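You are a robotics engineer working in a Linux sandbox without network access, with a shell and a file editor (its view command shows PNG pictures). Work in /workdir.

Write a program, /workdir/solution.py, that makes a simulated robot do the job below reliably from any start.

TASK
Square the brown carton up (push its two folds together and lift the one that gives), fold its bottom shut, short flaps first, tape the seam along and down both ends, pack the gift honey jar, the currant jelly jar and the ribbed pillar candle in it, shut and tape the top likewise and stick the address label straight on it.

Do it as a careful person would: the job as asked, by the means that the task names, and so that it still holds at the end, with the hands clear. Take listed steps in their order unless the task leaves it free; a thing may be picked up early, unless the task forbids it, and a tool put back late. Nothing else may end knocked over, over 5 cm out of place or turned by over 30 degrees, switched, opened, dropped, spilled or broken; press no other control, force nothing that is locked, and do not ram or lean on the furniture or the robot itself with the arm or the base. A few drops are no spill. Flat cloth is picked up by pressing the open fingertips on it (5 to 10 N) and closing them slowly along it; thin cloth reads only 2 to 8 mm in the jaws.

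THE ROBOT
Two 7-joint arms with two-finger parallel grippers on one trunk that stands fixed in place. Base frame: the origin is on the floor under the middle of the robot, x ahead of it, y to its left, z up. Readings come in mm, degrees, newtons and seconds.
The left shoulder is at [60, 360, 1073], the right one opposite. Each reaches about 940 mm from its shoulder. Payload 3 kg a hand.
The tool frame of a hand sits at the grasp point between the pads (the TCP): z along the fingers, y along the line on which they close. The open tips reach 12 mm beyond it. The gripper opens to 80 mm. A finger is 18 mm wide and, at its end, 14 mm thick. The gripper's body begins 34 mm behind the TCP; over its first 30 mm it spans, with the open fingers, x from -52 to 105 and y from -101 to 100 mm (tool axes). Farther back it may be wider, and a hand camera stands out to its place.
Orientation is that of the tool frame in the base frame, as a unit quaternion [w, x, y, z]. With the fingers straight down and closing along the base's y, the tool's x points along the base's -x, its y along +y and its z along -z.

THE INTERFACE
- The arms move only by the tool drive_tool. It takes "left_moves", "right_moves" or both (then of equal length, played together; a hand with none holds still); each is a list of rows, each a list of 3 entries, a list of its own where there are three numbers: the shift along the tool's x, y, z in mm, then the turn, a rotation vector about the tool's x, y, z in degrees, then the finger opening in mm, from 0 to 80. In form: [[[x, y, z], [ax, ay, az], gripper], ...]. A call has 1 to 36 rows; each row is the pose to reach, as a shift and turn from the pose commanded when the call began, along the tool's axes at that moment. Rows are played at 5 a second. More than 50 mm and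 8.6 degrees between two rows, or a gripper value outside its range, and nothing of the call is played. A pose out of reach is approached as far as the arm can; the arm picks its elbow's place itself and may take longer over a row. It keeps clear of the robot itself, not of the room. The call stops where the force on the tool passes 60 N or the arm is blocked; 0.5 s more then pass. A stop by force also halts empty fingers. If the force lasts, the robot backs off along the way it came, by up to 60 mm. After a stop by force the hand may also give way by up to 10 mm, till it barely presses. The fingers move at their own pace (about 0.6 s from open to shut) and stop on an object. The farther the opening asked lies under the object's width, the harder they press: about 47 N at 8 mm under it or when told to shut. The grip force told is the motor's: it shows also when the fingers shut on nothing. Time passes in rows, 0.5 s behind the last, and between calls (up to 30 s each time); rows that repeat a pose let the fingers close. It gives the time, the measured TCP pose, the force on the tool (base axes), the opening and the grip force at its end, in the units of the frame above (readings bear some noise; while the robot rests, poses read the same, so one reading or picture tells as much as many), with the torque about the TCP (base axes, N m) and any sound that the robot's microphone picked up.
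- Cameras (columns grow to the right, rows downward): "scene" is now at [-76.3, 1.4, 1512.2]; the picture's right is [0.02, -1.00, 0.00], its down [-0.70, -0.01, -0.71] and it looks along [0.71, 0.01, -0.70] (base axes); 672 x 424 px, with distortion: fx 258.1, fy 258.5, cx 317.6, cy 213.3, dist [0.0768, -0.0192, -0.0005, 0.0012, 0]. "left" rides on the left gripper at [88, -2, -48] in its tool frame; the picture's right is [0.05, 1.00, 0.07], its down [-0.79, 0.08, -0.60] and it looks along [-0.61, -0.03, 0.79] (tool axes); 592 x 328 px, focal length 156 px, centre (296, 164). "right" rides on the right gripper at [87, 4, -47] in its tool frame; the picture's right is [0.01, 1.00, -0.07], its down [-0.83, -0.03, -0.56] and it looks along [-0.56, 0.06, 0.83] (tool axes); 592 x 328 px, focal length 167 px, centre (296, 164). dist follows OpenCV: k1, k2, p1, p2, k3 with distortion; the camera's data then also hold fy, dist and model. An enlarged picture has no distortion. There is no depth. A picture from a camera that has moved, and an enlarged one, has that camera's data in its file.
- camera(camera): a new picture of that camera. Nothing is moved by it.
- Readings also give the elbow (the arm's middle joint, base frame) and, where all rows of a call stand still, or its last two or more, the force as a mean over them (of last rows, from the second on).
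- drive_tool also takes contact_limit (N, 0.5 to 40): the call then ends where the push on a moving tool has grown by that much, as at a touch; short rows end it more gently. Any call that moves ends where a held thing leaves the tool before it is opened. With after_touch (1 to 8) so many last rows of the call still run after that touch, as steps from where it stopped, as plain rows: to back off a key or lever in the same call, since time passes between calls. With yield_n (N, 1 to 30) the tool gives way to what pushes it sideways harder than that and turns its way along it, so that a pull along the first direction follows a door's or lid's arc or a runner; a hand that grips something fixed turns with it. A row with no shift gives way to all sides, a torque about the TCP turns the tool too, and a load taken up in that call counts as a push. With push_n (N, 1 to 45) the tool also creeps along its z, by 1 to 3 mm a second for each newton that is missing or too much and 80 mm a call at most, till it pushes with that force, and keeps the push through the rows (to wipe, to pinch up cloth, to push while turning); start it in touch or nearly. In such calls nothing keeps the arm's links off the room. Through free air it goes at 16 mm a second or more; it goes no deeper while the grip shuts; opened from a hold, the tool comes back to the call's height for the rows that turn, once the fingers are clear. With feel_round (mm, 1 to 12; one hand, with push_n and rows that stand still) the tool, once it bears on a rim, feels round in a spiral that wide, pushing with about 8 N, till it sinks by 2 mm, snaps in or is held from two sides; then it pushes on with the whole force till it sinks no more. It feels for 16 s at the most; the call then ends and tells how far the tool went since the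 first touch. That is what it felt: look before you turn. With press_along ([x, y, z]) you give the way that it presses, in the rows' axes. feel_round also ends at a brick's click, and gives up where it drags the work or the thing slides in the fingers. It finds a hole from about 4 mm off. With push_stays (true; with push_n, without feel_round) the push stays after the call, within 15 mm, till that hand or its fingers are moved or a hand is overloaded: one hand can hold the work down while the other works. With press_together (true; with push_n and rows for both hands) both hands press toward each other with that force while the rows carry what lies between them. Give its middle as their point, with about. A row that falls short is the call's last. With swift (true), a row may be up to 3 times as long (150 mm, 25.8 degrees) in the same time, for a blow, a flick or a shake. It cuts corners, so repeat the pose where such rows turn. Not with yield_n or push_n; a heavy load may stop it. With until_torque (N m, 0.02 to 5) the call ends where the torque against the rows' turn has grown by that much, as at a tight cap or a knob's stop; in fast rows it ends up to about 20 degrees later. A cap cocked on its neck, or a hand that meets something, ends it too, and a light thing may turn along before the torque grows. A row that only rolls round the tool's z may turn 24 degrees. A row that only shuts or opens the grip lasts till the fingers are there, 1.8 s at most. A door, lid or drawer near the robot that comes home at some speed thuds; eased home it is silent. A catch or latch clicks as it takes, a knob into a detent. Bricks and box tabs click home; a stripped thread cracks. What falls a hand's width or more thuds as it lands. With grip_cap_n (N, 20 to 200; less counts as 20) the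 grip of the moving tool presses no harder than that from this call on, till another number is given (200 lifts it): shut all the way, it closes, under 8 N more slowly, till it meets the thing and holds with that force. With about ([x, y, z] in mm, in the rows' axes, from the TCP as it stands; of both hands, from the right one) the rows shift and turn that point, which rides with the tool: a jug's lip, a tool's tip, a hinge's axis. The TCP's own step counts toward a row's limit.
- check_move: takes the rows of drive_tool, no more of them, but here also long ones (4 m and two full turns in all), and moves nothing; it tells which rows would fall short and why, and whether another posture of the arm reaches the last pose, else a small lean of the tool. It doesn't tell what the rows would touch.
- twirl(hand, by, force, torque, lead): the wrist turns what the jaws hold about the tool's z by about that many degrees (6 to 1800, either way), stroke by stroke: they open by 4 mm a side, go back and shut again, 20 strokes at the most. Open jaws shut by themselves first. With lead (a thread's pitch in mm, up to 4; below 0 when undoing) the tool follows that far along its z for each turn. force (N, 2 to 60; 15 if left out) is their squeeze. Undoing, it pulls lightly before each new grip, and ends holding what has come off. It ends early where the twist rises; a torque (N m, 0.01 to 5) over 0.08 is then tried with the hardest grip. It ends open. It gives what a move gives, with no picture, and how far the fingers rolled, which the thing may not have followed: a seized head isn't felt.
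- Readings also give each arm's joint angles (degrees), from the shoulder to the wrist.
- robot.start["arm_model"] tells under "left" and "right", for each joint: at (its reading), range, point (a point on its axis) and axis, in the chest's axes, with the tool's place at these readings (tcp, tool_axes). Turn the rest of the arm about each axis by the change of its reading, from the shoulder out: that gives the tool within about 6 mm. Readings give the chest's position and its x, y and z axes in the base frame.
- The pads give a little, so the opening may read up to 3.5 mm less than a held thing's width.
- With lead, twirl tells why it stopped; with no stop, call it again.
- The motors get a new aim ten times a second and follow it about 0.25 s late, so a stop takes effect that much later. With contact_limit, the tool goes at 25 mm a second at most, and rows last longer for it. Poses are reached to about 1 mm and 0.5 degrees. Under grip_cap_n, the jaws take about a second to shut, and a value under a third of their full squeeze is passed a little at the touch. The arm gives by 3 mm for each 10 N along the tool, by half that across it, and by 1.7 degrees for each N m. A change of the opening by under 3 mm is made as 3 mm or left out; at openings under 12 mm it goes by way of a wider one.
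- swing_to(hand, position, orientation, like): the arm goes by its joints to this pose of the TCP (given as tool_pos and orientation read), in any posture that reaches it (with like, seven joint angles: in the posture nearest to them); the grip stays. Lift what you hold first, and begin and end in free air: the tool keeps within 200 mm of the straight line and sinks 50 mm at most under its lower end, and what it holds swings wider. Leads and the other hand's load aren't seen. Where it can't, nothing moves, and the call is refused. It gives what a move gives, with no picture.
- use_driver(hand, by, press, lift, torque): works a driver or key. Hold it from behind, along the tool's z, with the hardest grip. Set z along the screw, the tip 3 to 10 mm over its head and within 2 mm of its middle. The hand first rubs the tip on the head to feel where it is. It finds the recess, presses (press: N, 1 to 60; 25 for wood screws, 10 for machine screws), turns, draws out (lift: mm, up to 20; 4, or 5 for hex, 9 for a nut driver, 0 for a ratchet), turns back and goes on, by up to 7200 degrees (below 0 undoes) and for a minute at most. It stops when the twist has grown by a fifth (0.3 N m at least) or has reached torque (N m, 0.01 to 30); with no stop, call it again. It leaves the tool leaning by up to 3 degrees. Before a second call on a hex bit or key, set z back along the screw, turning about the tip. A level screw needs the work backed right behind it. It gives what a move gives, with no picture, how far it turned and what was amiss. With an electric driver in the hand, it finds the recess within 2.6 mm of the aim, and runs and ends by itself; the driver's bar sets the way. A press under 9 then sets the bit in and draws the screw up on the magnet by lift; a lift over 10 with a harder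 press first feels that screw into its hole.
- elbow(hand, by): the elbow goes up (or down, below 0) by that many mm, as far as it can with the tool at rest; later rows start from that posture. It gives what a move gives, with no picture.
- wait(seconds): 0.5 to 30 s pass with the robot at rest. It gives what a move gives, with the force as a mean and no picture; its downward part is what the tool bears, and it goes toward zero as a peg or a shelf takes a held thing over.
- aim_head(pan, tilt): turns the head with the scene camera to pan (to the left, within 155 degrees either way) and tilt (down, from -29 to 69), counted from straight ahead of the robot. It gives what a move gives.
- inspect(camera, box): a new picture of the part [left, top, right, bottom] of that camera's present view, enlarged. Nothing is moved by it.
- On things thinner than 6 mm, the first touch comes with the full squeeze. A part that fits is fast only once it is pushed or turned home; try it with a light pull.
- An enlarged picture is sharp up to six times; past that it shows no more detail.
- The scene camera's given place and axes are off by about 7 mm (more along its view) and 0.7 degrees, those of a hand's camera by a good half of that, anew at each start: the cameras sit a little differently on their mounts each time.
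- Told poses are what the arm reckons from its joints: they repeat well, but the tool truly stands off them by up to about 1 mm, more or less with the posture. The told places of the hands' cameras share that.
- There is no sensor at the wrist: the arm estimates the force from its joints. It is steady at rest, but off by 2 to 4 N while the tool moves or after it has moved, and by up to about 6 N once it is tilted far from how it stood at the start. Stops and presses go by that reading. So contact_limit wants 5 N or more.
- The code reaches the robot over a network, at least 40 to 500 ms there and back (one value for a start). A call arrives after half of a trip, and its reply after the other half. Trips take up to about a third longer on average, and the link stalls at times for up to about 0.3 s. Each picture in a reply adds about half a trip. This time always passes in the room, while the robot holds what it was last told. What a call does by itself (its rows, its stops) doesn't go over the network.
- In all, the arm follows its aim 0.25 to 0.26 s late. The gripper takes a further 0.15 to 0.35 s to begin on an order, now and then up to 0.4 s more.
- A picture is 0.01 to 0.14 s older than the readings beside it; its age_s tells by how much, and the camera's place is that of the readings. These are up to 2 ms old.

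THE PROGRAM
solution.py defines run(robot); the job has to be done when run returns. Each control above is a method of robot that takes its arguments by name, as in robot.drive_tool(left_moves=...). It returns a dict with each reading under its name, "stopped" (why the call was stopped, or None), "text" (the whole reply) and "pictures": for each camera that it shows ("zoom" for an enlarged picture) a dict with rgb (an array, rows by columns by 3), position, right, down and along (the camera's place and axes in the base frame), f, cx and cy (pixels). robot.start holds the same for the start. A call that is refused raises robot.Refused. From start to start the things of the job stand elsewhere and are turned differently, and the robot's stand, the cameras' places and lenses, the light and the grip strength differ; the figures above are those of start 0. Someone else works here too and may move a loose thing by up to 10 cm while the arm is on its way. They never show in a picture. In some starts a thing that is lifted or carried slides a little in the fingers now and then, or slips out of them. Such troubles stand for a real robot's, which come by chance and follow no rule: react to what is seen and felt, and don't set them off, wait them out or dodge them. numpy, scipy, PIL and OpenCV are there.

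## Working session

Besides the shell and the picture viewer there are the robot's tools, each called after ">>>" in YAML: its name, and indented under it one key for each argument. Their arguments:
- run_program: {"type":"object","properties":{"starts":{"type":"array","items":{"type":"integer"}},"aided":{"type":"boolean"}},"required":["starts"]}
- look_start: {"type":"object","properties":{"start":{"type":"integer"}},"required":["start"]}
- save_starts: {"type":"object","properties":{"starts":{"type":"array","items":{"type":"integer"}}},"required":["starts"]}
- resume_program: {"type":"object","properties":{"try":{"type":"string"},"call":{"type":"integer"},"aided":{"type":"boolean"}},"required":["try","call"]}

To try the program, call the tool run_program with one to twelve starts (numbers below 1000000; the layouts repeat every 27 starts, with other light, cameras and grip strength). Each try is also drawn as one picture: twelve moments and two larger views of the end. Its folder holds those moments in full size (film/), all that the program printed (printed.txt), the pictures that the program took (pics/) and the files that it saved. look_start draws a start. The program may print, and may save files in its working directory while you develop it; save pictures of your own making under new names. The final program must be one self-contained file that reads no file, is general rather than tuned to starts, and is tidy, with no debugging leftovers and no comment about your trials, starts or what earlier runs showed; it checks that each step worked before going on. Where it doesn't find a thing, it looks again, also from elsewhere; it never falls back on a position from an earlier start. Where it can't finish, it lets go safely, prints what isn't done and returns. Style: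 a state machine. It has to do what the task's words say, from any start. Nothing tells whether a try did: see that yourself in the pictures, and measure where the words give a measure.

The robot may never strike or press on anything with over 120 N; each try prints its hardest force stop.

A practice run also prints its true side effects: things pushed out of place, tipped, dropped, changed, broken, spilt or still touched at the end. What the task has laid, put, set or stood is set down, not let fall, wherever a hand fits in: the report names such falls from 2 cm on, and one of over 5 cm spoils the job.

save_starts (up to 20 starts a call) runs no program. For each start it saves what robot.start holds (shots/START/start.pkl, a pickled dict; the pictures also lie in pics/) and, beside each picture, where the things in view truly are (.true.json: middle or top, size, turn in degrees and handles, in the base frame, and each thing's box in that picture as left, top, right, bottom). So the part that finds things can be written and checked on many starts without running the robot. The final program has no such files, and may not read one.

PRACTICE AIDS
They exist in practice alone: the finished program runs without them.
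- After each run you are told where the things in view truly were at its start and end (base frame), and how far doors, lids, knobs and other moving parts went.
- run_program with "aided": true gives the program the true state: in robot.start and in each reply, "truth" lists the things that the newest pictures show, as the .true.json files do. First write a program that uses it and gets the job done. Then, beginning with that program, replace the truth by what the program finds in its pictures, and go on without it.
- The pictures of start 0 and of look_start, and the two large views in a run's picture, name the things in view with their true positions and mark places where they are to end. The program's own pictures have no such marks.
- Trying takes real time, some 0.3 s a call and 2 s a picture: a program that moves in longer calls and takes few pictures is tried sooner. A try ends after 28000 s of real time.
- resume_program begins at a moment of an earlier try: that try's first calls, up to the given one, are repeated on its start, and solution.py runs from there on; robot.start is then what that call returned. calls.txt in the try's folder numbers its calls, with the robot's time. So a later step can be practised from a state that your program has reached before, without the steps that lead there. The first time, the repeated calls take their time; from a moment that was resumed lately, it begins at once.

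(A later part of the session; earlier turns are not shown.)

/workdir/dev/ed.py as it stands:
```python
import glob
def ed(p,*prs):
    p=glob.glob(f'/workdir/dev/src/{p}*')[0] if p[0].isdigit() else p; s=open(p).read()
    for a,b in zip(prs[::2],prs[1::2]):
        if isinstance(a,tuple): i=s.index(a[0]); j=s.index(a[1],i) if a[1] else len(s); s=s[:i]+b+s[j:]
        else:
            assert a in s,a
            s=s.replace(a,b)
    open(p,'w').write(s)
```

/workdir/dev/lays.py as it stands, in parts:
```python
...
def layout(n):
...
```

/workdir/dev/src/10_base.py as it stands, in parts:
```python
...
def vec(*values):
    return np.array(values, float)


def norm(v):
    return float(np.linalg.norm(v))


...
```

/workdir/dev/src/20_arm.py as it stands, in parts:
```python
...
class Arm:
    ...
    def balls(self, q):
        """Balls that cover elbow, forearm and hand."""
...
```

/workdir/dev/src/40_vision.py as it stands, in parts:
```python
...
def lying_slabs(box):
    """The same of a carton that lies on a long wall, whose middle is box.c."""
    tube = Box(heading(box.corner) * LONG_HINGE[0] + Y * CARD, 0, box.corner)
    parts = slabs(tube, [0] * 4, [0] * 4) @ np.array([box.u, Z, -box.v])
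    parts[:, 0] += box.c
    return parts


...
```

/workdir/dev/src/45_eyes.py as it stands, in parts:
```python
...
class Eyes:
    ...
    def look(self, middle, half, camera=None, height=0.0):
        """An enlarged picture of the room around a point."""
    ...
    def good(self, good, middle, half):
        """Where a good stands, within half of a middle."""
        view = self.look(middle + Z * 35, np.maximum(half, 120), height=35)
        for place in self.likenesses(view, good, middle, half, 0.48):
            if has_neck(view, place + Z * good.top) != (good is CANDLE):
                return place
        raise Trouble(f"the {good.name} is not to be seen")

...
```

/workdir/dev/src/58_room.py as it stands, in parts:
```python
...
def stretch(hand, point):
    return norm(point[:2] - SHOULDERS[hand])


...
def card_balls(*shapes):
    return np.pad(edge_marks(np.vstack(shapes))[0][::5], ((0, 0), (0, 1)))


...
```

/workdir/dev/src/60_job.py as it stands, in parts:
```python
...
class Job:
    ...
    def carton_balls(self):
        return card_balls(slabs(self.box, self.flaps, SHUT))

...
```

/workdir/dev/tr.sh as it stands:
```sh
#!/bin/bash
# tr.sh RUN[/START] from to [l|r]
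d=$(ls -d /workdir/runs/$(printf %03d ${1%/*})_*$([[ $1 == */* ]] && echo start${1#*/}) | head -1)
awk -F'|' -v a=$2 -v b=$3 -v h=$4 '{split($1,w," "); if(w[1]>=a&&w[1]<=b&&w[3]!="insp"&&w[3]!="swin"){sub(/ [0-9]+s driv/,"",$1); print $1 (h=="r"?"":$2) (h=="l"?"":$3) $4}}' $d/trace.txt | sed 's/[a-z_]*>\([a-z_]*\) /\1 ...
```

```bash
cd /workdir/dev; cat src/58_room.py; sed -n '/^def righting_script/,$p' src/50_scripts.py; tail -25 ../runs/104_start137/log.txt | cut -c1-200; ls ../runs/104_start137/st_*
```

```text
# ---------------------------------------------------------------- room on the table

SHOULDERS = {"left": vec(60, 360), "right": vec(60, -360)}
HANDIEST, WORK_YAW, LYING_YAW = vec(660, -150), -26.0, -63.0
NUDGES = list(product((LEFT, FAR), (0, 30, -30, 60, -60), (30, 60, 90, 120)))


def stretch(hand, point):
    return norm(point[:2] - SHOULDERS[hand])


def outreach(hand, point):
    """The turn that leans a hand back toward its shoulder, so that it gets to a far point."""
    inward = heading(azimuth(SHOULDERS[hand] - point[:2]))
    return turn(np.cross(Z, inward), np.interp(stretch(hand, point), [740, 850], [0, 30]))


def hand_balls(script):
    """Balls that cover the hands all through a script."""
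    balls = []
    for pose in filter(None, (pose for part in script.values() for pair in part for pose in pair)):
        hand = np.vstack([HAND_BALLS, [[0, side * (pose.gap / 2 + 7), 2, 10] for side in (-1, 1)]])
        balls.append(np.c_[pose.p + hand[:, :3] @ pose.R.T, hand[:, 3]])
    return np.vstack(balls)


def card_balls(*shapes):
    return np.pad(edge_marks(np.vstack(shapes))[0][::5], ((0, 0), (0, 1)))


def room(balls, posts):
    """How far balls stay from each of some upright posts (x, y, top, radius)."""
    beside = np.linalg.norm(balls[:, None, :2] - posts[:, :2], axis=2) - posts[:, 3]
    above = balls[:, None, 2] - posts[:, 2]
    return (np.where(above > 0, np.hypot(np.maximum(beside, 0), above), beside) - balls[:, 3:]).min(0)


def goods_posts(places):
    return np.array([[*place + Z * 70, 27] for place in places]).reshape(-1, 4)


@dataclass
class Opening:
    """How the flat carton is to be opened: the nudge due first, where it is to lie, and the room this takes."""
    nudge: dict | None
    lying: Box
    balls: np.ndarray


class Layout:
    """Finds room for the work between the table's edge, the label's feeder, the tape gun and the string."""

    def __init__(self, edge, label, gun, ball):
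        self.edge = edge
        feeder = [[*label.at(along, across), 22] for along in (-14, 26, 66) for across in (-40, 0, 40)]
        feeder += [[*label.at(-38, across), 20] for across in (-20, 20)]
        parts = ((37, 8, 56), (105, -35, 25), (139, -54, 14), (-40, -18, 18), (-90, -18, 16), (-140, -18, 16))
        self.fixtures = np.array(feeder + [[*gun.at(along, across, 54), radius] for along, across, radius in parts])
        if ball is not None:
            self.fixtures = np.vstack([self.fixtures, [*ball + Z * 30, BALL_RADIUS]])
        self.spot, self.work_balls = self._work_spot()

    def inside(self, point):
        return (point - self.edge.c) @ self.edge.u

    def _work_spot(self):
        """Where the carton is to stand, and balls for all that comes low over the table there."""
        high, low = (Box(vec(*HANDIEST, self.edge.c[2] + up), WORK_YAW) for up in (ON_FLAPS, ON_BOTTOM))
        shut = card_balls(slabs(low, SHUT, SHUT))
        work = np.vstack([shut, card_balls(slabs(low, (-42, 0, -100, -120), SHUT)), [*low.at(170, 0, 20), 35],
                          hand_balls(flip_script(high, low, (16, 0), 0)), hand_balls(spread_script(low, low, True)),
                          hand_balls(long_flaps_script(low, (0, 0, -55, -70), (1, 1), 0))])

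        def cost(shift):
            moved = vec(*shift, 0, 0)
            c = low.c + moved[:3]
            faults = (4 - room(work + moved, self.fixtures).min(), 22 - room(shut + moved, self.fixtures).min(),
                      stretch("left", c) - 822, stretch("right", c) - 665, (122 - self.inside(c)) / 2)
            return norm(moved * (1.5, 1, 0, 0)) + 5 * np.maximum(faults, 0).sum()

        shift = vec(*min(product(range(-30, 51, 10), range(-110, 41, 10)), key=cost), 0, 0)
        return low.at(up=-ON_BOTTOM) + shift[:3], work + shift

    def _lying_places(self, flat):
        """Places where the carton may come to lie as it is opened, each with its cost."""
        if stretch("left", flat.at(-110)) < 785 and stretch("right", flat.at(282)) < 810:
            for shift in product((0, 35, -35, 70, -70), (0, 40, -40, 80, -80)):
                c = flat.c + vec(*shift, 0)
                if c[0] > 590 and c[1] > -300 and stretch("right", c) < 675 and self.inside(c) > 90:
                    yield norm(shift) / 70 + ((flat.yaw - LYING_YAW) / 35) ** 2, Box(c, LYING_YAW)

    def openings(self, flat):
        """The ways to open the flat carton that keep clear of the fixtures, the easiest first."""
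        ways, front = [], [(0, [], flat)]
        for _ in range(3):
            ways += [(cost + more, nudges, end, lying) for cost, nudges, end in front
                     for more, lying in self._lying_places(end)]
            front = [(cost + 1 + nudge[2] / 200 + abs(nudge[1]) / 200, nudges + [(start, *nudge)], end)
                     for cost, nudges, start in front if len(nudges) < 2 for nudge in NUDGES
                     if self.inside((end := nudged(start, *nudge)).at(80)) > 85 and self._can_nudge(start, *nudge[:2])]
        least = np.minimum(room(card_balls(lying_slabs(flat)), self.fixtures) - 6, 8)
        for _, nudges, end, lying in sorted(ways, key=lambda way: way[0]):
            shapes = [start for start, *_ in nudges[1:]] + [end, lying, replace(lying, corner=141)]
            cards = card_balls(*map(lying_slabs, shapes))
            if (room(cards, self.fixtures) > least).all():
                scripts = [nudge_script(*nudge) for nudge in nudges] + [square_script(end, lying)]
                hands = np.vstack([hand_balls(script) for script in scripts])
                if room(hands, self.fixtures).min() > 6:
                    yield Opening(scripts[0] if nudges else None, lying, np.vstack([cards, hands]))

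    def _can_nudge(self, flat, wall, offset):
        point = flat_edge(flat, wall, offset)
        return stretch("right", point) < 890 and room(np.array([[*point, 20]]), self.fixtures).min() > 0
def righting_script(hand, good, fallen, lean, yaw):
    """A hand that leans toward the top of a fallen good takes it, swings it upright and turns it by yaw.

    Of fallen, c is the middle and u points to the top.
    """
    R = axes(leaning(fallen.u, lean), x=fallen.u * np.sign(45 - lean))
    grasp = Pose.touching(fallen.at(8), R, (0, 0, 5), 0)
    end = Pose.touching(fallen.at(up=good.top / 2 + 8 - good.body), turn(Z, yaw) @ turn(fallen.v, -90) @ R, 5 * Z, 0)
    before, after = (pose.by(-pose.R[:, 2] * 60).jaws(80) for pose in (grasp, end))
    return {"approach": only(hand, [before.up(70)]),
            "reach": only(hand, [before, grasp.jaws(80)]),
            "carry": only(hand, [grasp.up(15), grasp.up(35), end.up(25), end.up(14)]),
            "leave": only(hand, [after, after.up(80)])}


def cradle_script(hand, good, fallen, goal, side):
    """Half open fingertips bear on the back of a fallen good and draw it over the table to goal."""
    start, end = (Pose.touching(box.at(up=good.body - 3), outreach(hand, box.c) @ axes(-Z, x=box.u * side),
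                                FINGER_END * Z, 22) for box in (fallen, goal))
    return {"approach": only(hand, [start.by(Z * 90 - start.R[:, 2] * 40), start.up(45)]),
            "draw": only(hand, [start, end]),
            "leave": only(hand, [end.up(3).jaws(70), end.up(130).jaws(70)])}


def nudged(flat, wall, offset, travel):
    """Where the flat carton ends when its far (LEFT) or right (FAR) edge is pushed, offset from the middle."""
    angle = math.degrees(travel * offset / 110 ** 2)
    middle = flat.at(80) - turn(Z, angle / 2) @ Box(flat.c, flat.yaw).out(wall) * travel
    return Box(middle - heading(flat.yaw + angle) * 80, flat.yaw + angle, flat.corner)


def flat_edge(flat, wall, offset):
    out = Box(flat.c, flat.yaw).out(wall)
    return flat.at(80, 0, 2) + out * (191 if wall[0] else 132) + np.cross(Z, out) * offset


def nudge_script(flat, wall, offset, travel):
    """The open right hand leans over the flat carton and draws it along by an edge."""
    def fingers(travel, gap=0.0):
        box = replace(nudged(flat, wall, offset, travel), corner=90)
        out = box.out(wall)
        point = flat_edge(box, wall, offset) + out * gap
        R = axes(leaning(-out, 15 if wall[0] else 28), x=out)
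        return Pose.touching(point, R, (-FINGER_HALF_WIDTH, 0, FINGER_END), 80)

    return {"approach": rights([fingers(0, 16).by(Z * 110 - X * 30), fingers(0, 16).up(16)]),
            "push": rights([fingers(0, 16)] + [fingers(travel * share, 3) for share in np.linspace(0, 1, 6)]),
            "leave": rights([fingers(travel, 8).up(15), fingers(travel, 0).up(110)])}


def showing_script(aside):
    """Both hands show their open fingers to the head camera, near to it and far from it."""
    def showing(*place):
        away = heading(azimuth(place))
        return Pose(vec(*place) + Y * aside, axes(leaning(away, 15), x=-away), 80)

    return {"show": [(showing(x, left, z), showing(x, right, z))
                     for x, left, right, z in ((450, 160, -260, 1130), (470, 260, -130, 1000), (650, 120, -400, 890))]}
=prepare@0
   cal scene 12 12 0.5,0.2,0.6,1.5,2.7,12.6
   cal left 1 1 0.0,0.1,-0.0,4.0,0.4,6.3
   cal right 1 1 -0.0,-0.1,0.1,-3.7,1.3,4.6
=feel_table@16
=survey@24
=clear_way@35
=survey@52
=clear_way@63
 [72] carry:16 l 700,-32,916 F-0,1,-2 g32 heard: thud STOP  row 7 (left hand): the held thing left the tool; the commanded pose is now
clear_way: stopped in row 7 (left hand): the held thing left the tool; the comm ['self.move_aside(min(self.in_way, key=lambda g']  @72
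=find_good@78
   dropped ('815,-97,774', -15) [('813,-96,776', 97)]
=draw_good@79
draw_good: there is no room to stand the honey jar up ['require(goal, f"there is no room to stand the']  @80
=find_good@83
   dropped ('815,-97,774', -15) [('813,-96,776', 97)]
=draw_good@84
draw_good: there is no room to stand the honey jar up ['require(goal, f"there is no room to stand the']  @85
=find_good@88
   dropped ('815,-97,774', -15) [('813,-96,776', 97)]
=draw_good@89
draw_good: there is no room to stand the honey jar up ['require(goal, f"there is no room to stand the']  @90
== end @93 t=134
    end  ('696,-253,751', -98.0, 0) ('654,-247,833', -98.0)
../runs/104_start137/st_0000_prepare.pkl
../runs/104_start137/st_0016_feel_table.pkl
../runs/104_start137/st_0024_survey.pkl
../runs/104_start137/st_0035_clear_way.pkl
../runs/104_start137/st_0052_survey.pkl
../runs/104_start137/st_0063_clear_way.pkl
../runs/104_start137/st_0078_find_good.pkl
../runs/104_start137/st_0079_draw_good.pkl
../runs/104_start137/st_0083_find_good.pkl
../runs/104_start137/st_0084_draw_good.pkl
../runs/104_start137/st_0088_find_good.pkl
../runs/104_start137/st_0089_draw_good.pkl
../runs/104_start137/st_0093_end.pkl
```

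```bash
cd /workdir/dev; cat off.py | tail -30; ls ../runs/104_start137/pics/*.png | tail -12 | xargs -n1 basename | tr '\n' ' '; ./tr.sh 104/137 63 80 l | cut -c1-150; python mont.py -r 104 -c 2 -w 640 $(ls ../runs/104_start137/pics/*.png | tail -4)
```

```text
"""offline: the program's own planner on a fake robot"""
import glob,pickle,sys,time,itertools,warnings
exec(''.join(open(f).read() for f in sorted(glob.glob('/workdir/dev/src/*.py'))))
np.set_printoptions(suppress=True,precision=0,linewidth=200)
class Fake:
    Refused=KeyError
    def __init__(s,n=9): s.start=pickle.load(open(f'/workdir/shots/{n}/start.pkl','rb'))
bot=Bot(Fake()); zt=740; bot.floor=zt+70
SIDES=list(itertools.product((1,-1),repeat=2))
def each(scripts,**k): return [int(bot.plan([lanes(s)],**k).margin) if bot.plan([lanes(s)],**k).margin>-1e9 else -999 for s in scripts]
def m(s,**k): return int(max(-99,bot.plan([lanes(s)],**k).margin))
def why(s,**k):
    p=bot.plan([lanes(s)],**k); names=['aloft']+[f'{n}{i}' for n,part in s.items() for i in range(len(part))]; B={}; out=[f'{p.margin:.0f}']
    for h in p.paths:
        A=bot.arms[h]; tr,mg=A.follow(p.postures[h][None],p.paths[h],bot.floor); q=tr[0]; B[h]=A.balls(q)
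        sp=np.minimum(q-A.low,A.high-q); sp[:,3]=np.minimum(sp[:,3],q[:,3]-28); i,j=np.unravel_index(sp.argmin(),sp.shape)
        tk=clearance(B[h][:,LIMB],TRUNK_BALLS)/2
        out.append(f'{h} {mg[0]:.0f} (j{j+1} {sp.min():.0f} @{names[i]}; trunk {tk.min():.0f} @{names[tk.argmin()]})')
    if len(B)==2:
        L,R=B['left'],B['right']; d=np.linalg.norm(L[:,:,None,:3]-R[:,None,:,:3],axis=-1)-L[:,:,None,3]-R[:,None,:,3]; hh=d[:,11:,11:].min(); d[:,11:,11:]=999
        i,a,b=np.unravel_index(d.argmin(),d.shape); out.append(f'apart {d.min():.0f} @{names[i]} {BN[a]}/{BN[b]} hh {hh:.0f}')
    return ' | '.join(out)
BN='elb elb f310 f235 f180 plate plate wside wrist top l7 flange knob end- body body end+ cam bracket fingers'.split()
075_zoom.png 076_zoom.png 077_zoom.png 083_zoom.png 097_zoom.png 098_zoom.png 103_zoom.png 104_zoom.png 108_zoom.png 109_zoom.png 114_scene.png 115_zoom.png 65 way>move_aside>carry>swing l* 400,450,1300 F0,0,-1 T0,0.1,-0.1 g79.9/0 
67 clear_way>carry approach l* 732,-84,876 F0,2,-2 T-0.1,-0.1,-0.2 g79.9/0 
69 clear_way>move_aside>reach reach l* 733,-84,816 F0,2,0 T-0.3,-0.2,-0.1 g65.0/0 
70 clear_way>move_aside>jaws l* 733,-84,816 F0,1,-1 T-0.3,-0.3,0 g44.2/25 
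71 clear_way>carry lift l* 733,-84,831 F2,2,-3 T-0.1,-0.1,-0.2 g44.2/25 
72 clear_way>carry carry l* 700,-32,916 F0,1,-2 T0.1,-0.1,0.1 g32.3/0 heard: thud stopped in row 7 (left hand): the held thing left the tool; the comm
73 109s wait goes_well l 700,-32,916 F1,1,-1 T-0.1,-0.1,0 g0/31 
74 back_off>goes_well>jaws l* 700,-32,916 F1,1,-2 T-0.1,-0.1,0 g15.8/0 
75 back_off>rise l 700,-32,916 F1,1,-1 T-0.1,-0.1,0 g15.8/0 
76 back_off>rise l* 700,-33,1040 F1,1,-2 T-0.1,-0.2,0 g15.8/0 
77 back_off>park l* 555,119,1080 F0,2,-1 T0,-0.1,0.1 g15.8/0 
/workdir/runs/104_start121 (1280, 804) ['108_zoom.png', '109_zoom.png', '114_scene.png', '115_zoom.png']
```

View /tmp/m.png

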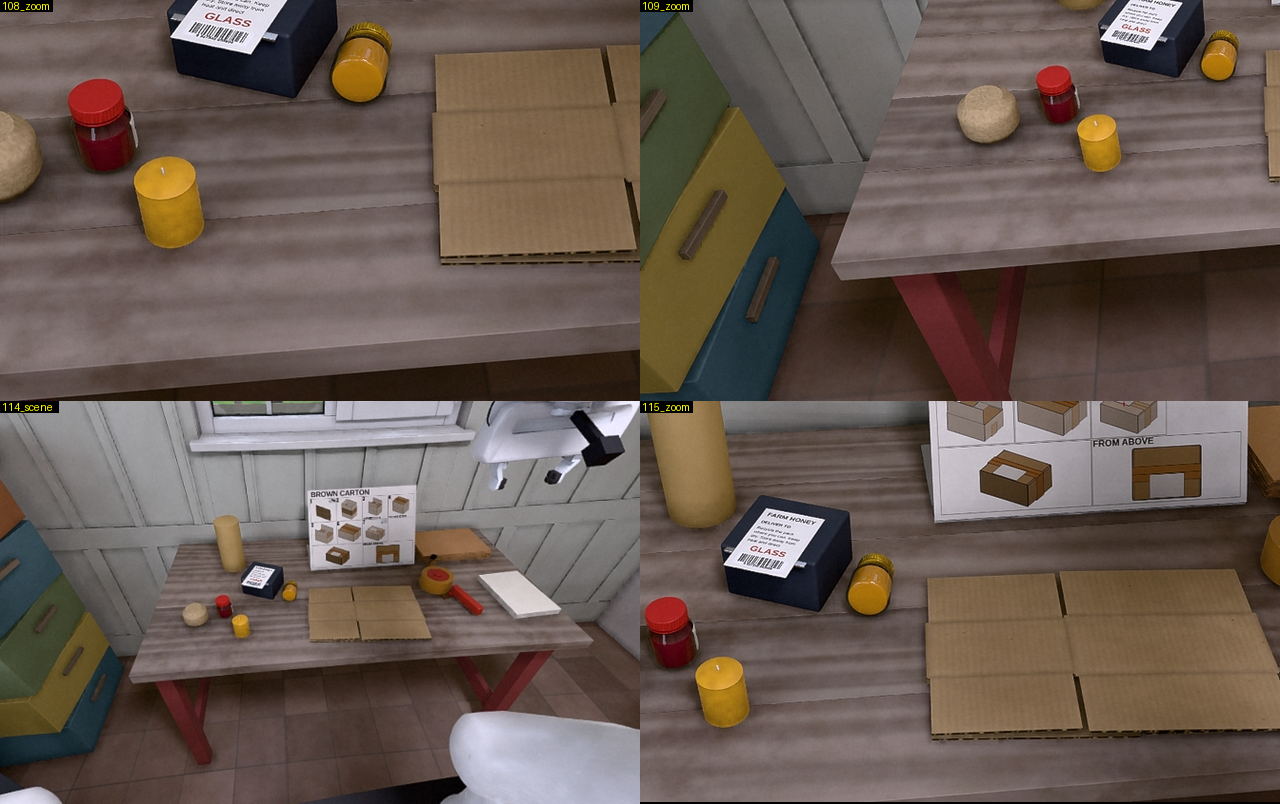

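```bash
cd /workdir/dev; sed -n '/    def bare_places/,/    def /p' src/45_eyes.py; grep -n 'free_places\|self.needed\|carton_balls' src/60_job.py; sed -n '/    def pack(/,/    def take_label/p' src/60_job.py; sed -n '1,50p' src/60_job.py; sed -n '/^class Good/,$p' src/35_things.py
```

```text
    def bare_places(self, view, edge, start, goods):
        """Places with only table or goods all round: no other thing there, nor the table's end, crosses the grain."""
        step = 3
        across = (start - edge.c) @ edge.v + np.arange(0, 800, step)
        points = edge.c + np.arange(6, 330, step)[:, None, None] * edge.u + across[:, None] * edge.v
        colour = ndimage.uniform_filter1d(view.colour(points), 3, 0)
        change = np.roll(colour, 1, 1) - np.roll(colour, -1, 1)
        marked = np.linalg.norm(change, axis=2) > 0.17
        balls = np.array([[*place + Z * up, 36] for place in goods for up in (5, 35, 65)])
        marked &= ~hidden(points.reshape(-1, 3), view.eye, NO_SLABS, balls).reshape(marked.shape)
        marks, _ = ndimage.label(marked, np.ones((3, 3)))
        bare = (~marked | (np.bincount(marks.ravel())[marks] < 12)) & view.shows(points)
        ends = np.linalg.norm(np.median(change * view.shows(points)[..., None], 0), axis=1)
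        bare[:, 330 // step + np.argmax(ends[330 // step:-1]):] = False
        free = ndimage.distance_transform_edt(np.pad(bare, 1))[1:-1, 1:-1] * step > 42
        return points[::4, ::4][free[::4, ::4]]
153:        if self.bottom_shut and good in self.unpacked and clearance(balls, self.carton_balls()) < 6:
157:    def carton_balls(self):
204:    def free_places(self, good):
206:        edge, balls = self.layout.edge, self.carton_balls() + vec(0, 0, -40, 25) if self.bottom_shut else self.needed
215:        place, places = self.goods[good], self.free_places(good)
259:        self.needed = np.vstack([self.opening.balls, self.layout.work_balls])
260:        self.in_way = [good for good, place in self.goods.items() if room(self.needed, goods_posts([place]))[0] < 12]
297:        places = sorted((place + Z * good.body for place in self.free_places(good)), key=lambda p: norm(p - fallen.c))
    def pack(self):
        """Fills the next place in the carton. Where no hand reaches both good and place, it goes by the last place."""
        if not self.unpacked:
            self.done("packing")
            return "fold_short"
        self.find_goods()
        box = self.box
        berths = [(box.at(along, across, 2 * CARD - ON_BOTTOM), box.yaw + camera, goods)
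                  for along, across, camera, goods in BERTHS]
        stowed = {i: good for i, (place, _, goods) in enumerate(berths[:-1]) for good in goods
                  if norm(self.goods[good] - place) < 36}
        due = berths[min(set(range(len(berths))) - set(stowed))]
        waiting = sorted((good for good in due[2] if good not in stowed.values()), key=self.unpacked.count)
        for (place, camera, goods), good in product((due, berths[-1]), waiting):
            scripts = self.ways_into(good, place, camera) if good in goods else []
            if all(norm(place - other) > 45 for other in self.goods.values()) and self.bot.can_follow(scripts):
                self.carry(good, place, scripts)
                self.see()
                return "pack"
        self.move_aside(waiting[-1])
        return "pack"

    def make_room(self):
        """Pushes the parcel aside if it stands where the hand has to go for the label."""
        bot, box = self.bot, self.box
        self.label = self.eyes.seek("left", self.eyes.label)
        script = label_script(self.label, label_place(box))
        hand = hand_balls({part: script[part] for part in ("approach", "reach")})
        travel = next(travel for travel in range(0, 500, 10)
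                      if clearance(card_balls(slabs(replace(box, c=box.at(0, -travel)), SHUT, SHUT)), hand) > 12)
        if travel == 0:
            return "take_label"
        script = bot.begin([shove_script(box, travel + 10)])
        bot.both(script["approach"])
        bot.gently(script["push"], 16)
        bot.both(script["leave"], step=20)
        bot.park()
        self.box = replace(box, c=box.at(0, -travel - 10))
        self.see()
        return "make_room"

    def take_label(self):


# ---------------------------------------------------------------- the job

SIDES = ((1, 1), (-1, 1), (1, -1), (-1, -1))
FLAT_HEIGHT = 13.2
TRIES, VISITS = 3, 16

# The places in the carton, in the order of filling: along, across, where the hand's camera points, and for which goods.
BERTHS = (47, -8, 180, (HONEY, JELLY)), (0, 42, -90, (CANDLE,)), (-48, -8, 0, (HONEY, JELLY))

# Where to go on after trouble in a state; other states are simply tried again.
AGAIN = {"clear_way": "find_good", "pack": "find_good", "stand_good": "find_good", "draw_good": "find_good",
         "nudge": "survey", "square": "find_fold", "stand_up": "find_tube", "fetch_carton": "find_carton",
         "spread": "find_carton", "fold_short": "find_carton", "fold_long": "find_carton", "hold_shut": "find_carton",
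         "return_gun": "find_gun", "fetch_gun": "find_gun", "tape": "find_gun", "check_tape": "find_carton",
         "turn_over": "find_side_up",
         "take_label": "make_room", "stick_label": "check_label", "check_label": "make_room"}


class Job:
    """The state machine. Each state does one step, checks it and names the next state."""

    def __init__(self, robot):
        self.bot = Bot(robot)
        self.eyes = Eyes(self.bot)
        self.troubles, self.visits = Counter(), Counter()
        self.undone = ["squaring the carton", "taping its bottom", "packing", "taping its top", "labelling"]
        self.goods = {}
        self.held = self.handled = self.gun_home = None
        self.holds_flaps = False
        self.flaps = self.aimed_flaps = UPRIGHT

    def run(self):
        state = "prepare"
        while state != "end":
            state = self.step(state)
        print("Not done: " + ", ".join(self.undone) if self.undone else "The parcel is ready.")

    def step(self, state):
        self.visits[state] += 1
        try:
            require(self.visits[state] <= VISITS, "the work does not get on")
            return getattr(self, state)()
        except Exception as trouble:
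            print(f"Trouble in {state}: {trouble}")
        stage = state, len(self.undone), len(self.unpacked)
        self.troubles[stage] += 1
        again = self.troubles[stage] < TRIES
        backed_off = self.back_off(["right"] if again and self.holds_flaps else HANDS)
class Good:
    """A thing to pack: the radius and height of its round top, the height of the grip, the radius of its body."""
    name: str
    radius: float
    top: float
    grip: float
    body: float


GOODS = HONEY, JELLY, CANDLE = (Good("honey jar", 22, 70, 66, 25), Good("jelly jar", 22, 70, 66, 25),
                                Good("pillar candle", 23.5, 55, 56, 23.5))
BALL_RADIUS = 36.0
LABEL_HALF_LENGTH, LABEL_HALF_WIDTH, LABEL_HEIGHT = 57.0, 38.0, 75.5
GUN_HUB, GUN_HANDLE, GUN_BUTT = (37, 8, 53), (-88, -18, 29), -152.0
```

```bash
cd /workdir/dev; cat > e1.py <<'E'
from ed import ed
ed('60',
('    def free_places(self','        view = self.eyes.look(vec(edge.c[0] + 150'),
'''    def carton_room(self):
        """Balls for the room that the carton now takes from the table."""
        return self.carton_balls() + vec(0, 0, -40, 25) if self.bottom_shut else card_balls(lying_slabs(self.flat))

    def free_places(self, good, balls):
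        """Places of bare table within easy reach, where a good is clear of these balls."""
        edge = self.layout.edge
''',
'''        place, places = self.goods[good], self.free_places(good)
        goal = min(places, key=lambda p: max(740, stretch("right", p)) + 0.05 * norm(p - place))
''','''        places = self.free_places(good, self.carton_room() if self.bottom_shut else self.needed)
        goal = min(places, key=lambda p: max(740, stretch("right", p)) + 0.05 * norm(p - self.goods[good]))
''',
'''        places = sorted((place + Z * good.body for place in self.free_places(good)), key=lambda p: norm(p - fallen.c))
''','''        places = sorted(self.free_places(good, self.carton_room()) + Z * good.body, key=lambda p: norm(p - fallen.c))
''')
E
python e1.py; grep -l 'held thing left' ../runs/{07,08,09,10}*/trace.txt | while read f; do echo "$f" | cut -d/ -f3; grep -B1 'held thing left' $f | sed 's/ T[-0-9.,]*//g; s/stopped in//; s/(.*//' | cut -c1-160; done | tail -60
```

```text
084_start0
37 48s driv clear_way>move_aside>carry lift | l* 652,-59,824 F0,0,-3 g43.4/29 | r 401,-450,1300 F2,3,-1 g80/0 |
38 49s driv clear_way>move_aside>carry carry | l* 652,-60,900 F-1,0,0 g25.2/0 | r 401,-450,1300 F1,3,-1 g80/0 |  row 4 
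084_start4
270 598s driv back_off>put_back  | l 699,-101,933 F-5,4,23 g50.3/0 | r* 711,-458,1077 F2,3,-6 g21.8/61 | heard: snap
271 601s driv back_off>put_back  | l 700,-101,934 F1,2,4 g50.3/0 | r* 784,-572,873 F0,3,0 g0/42 | heard: thud  row 14 
086_start13
271 562s driv tape>climb  | l 586,-149,930 F-4,8,25 g36.1/0 | r* 808,-259,1103 F4,-1,1 g22.0/58 | heard: rip
272 564s driv tape>climb  | l 586,-150,931 F4,4,5 g36.1/0 | r* 813,-259,1126 F1,1,1 g0/44 | heard: snap, thud  row 6 
087_start12
167 331s driv fetch_gun>jaws  | l 577,-121,939 F1,-1,13 g36.4/0 | r* 750,-632,776 F-2,0,1 g22.0/48 | 
168 333s driv fetch_gun lift | l 577,-122,942 F0,1,5 g36.7/2 | r* 750,-632,904 F0,1,1 g0/35 |  row 7 
--
242 465s driv tape>cut  | l 673,-106,941 F0,-1,24 g50.4/1 | r* 443,-58,1046 F-1,0,-3 g22.0/48 | 
243 471s driv tape back | l 673,-106,941 F-2,1,2 g50.4/0 | r* 644,-495,1068 F0,0,1 g0/34 | heard: thud  row 24 
094_start84
40 63s driv clear_way>move_aside>carry>jaws  | l* 598,12,796 F0,0,-1 g47.0/26 | r 400,-450,1300 F-1,1,2 g80/0 | 
41 64s driv clear_way>move_aside>carry lift | l* 597,12,811 F0,1,-2 g41.4/0 | r 400,-450,1300 F-1,1,2 g80/0 |  row 3 
094_start85
70 118s driv clear_way>move_aside>carry lift | l* 646,34,821 F0,-1,-4 g43.2/23 | r 400,-450,1300 F2,2,1 g79.9/0 | 
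71 119s driv clear_way>move_aside>carry carry | l* 647,35,892 F1,-1,-1 g19.7/0 | r 400,-450,1300 F2,3,-1 g79.9/0 |  row 4 
094_start89
480 950s driv pack>carry>jaws  | l 401,450,1299 F-1,0,1 g61.9/0 | r* 655,77,806 F1,0,0 g46.7/28 | 
481 951s driv pack>carry lift | l 401,450,1299 F-1,0,1 g61.9/0 | r* 654,78,821 F0,0,-3 g40.7/0 |  row 3 
094_start93
347 766s driv pack>move_aside>carry lift | l* 780,78,828 F2,0,-2 g43.6/25 | r 400,-450,1300 F-1,-2,1 g61.6/0 | 
348 768s driv pack>move_aside>carry carry | l* 781,77,937 F3,0,-2 g23.0/0 | r 400,-450,1300 F0,-2,1 g61.6/0 |  row 5 
094_start98
376 760s driv pack>carry lift | l 400,450,1300 F-2,-1,1 g61.5/0 | r* 643,-142,826 F0,-1,-3 g43.5/27 | 
377 761s driv pack>carry carry | l 400,450,1300 F-2,0,-1 g61.5/0 | r* 643,-142,923 F0,-1,-1 g26.1/0 |  row 4 
101_start93
104 208s driv topple>jaws  | l* 584,-29,813 F3,-1,-1 g43.6/25 | r 400,-450,1300 F-1,-1,1 g79.9/0 | 
105 211s driv topple  | l* 541,9,814 F2,0,-2 g29.9/0 | r 400,-450,1300 F-1,-1,1 g79.9/0 |  row 9 
104_start109
71 106s driv clear_way>move_aside>carry>jaws  | l* 700,42,799 F0,-1,0 g47.7/24 | r 401,-450,1300 F0,1,0 g79.9/0 | 
72 107s driv clear_way>move_aside>carry lift | l* 700,41,815 F2,-1,0 g31.1/12 | r 401,-450,1300 F0,1,0 g79.9/0 |  row 3 
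104_start114
416 845s driv pack>carry>jaws  | l 400,450,1300 F-1,-1,0 g62.4/0 | r* 640,96,803 F0,-1,0 g47.5/28 | 
417 846s driv pack>carry lift | l 400,450,1300 F-1,-1,0 g62.4/0 | r* 640,96,818 F0,0,-2 g41.4/0 |  row 3 
104_start137
71 105s driv clear_way>move_aside>carry lift | l* 733,-84,831 F2,2,-3 g44.2/25 | r 401,-450,1300 F-1,0,0 g79.9/0 | 
72 107s driv clear_way>move_aside>carry carry | l* 700,-32,916 F0,1,-2 g32.3/0 | r 401,-450,1300 F-1,1,-1 g79.9/0 | heard: thud  row 7 
```

```bash
cd /workdir/dev; mv x.py bak/x_rock.py; python lint.py 20; python b.py; cp -r src bak/src_108
```

```text
[]
ok
```

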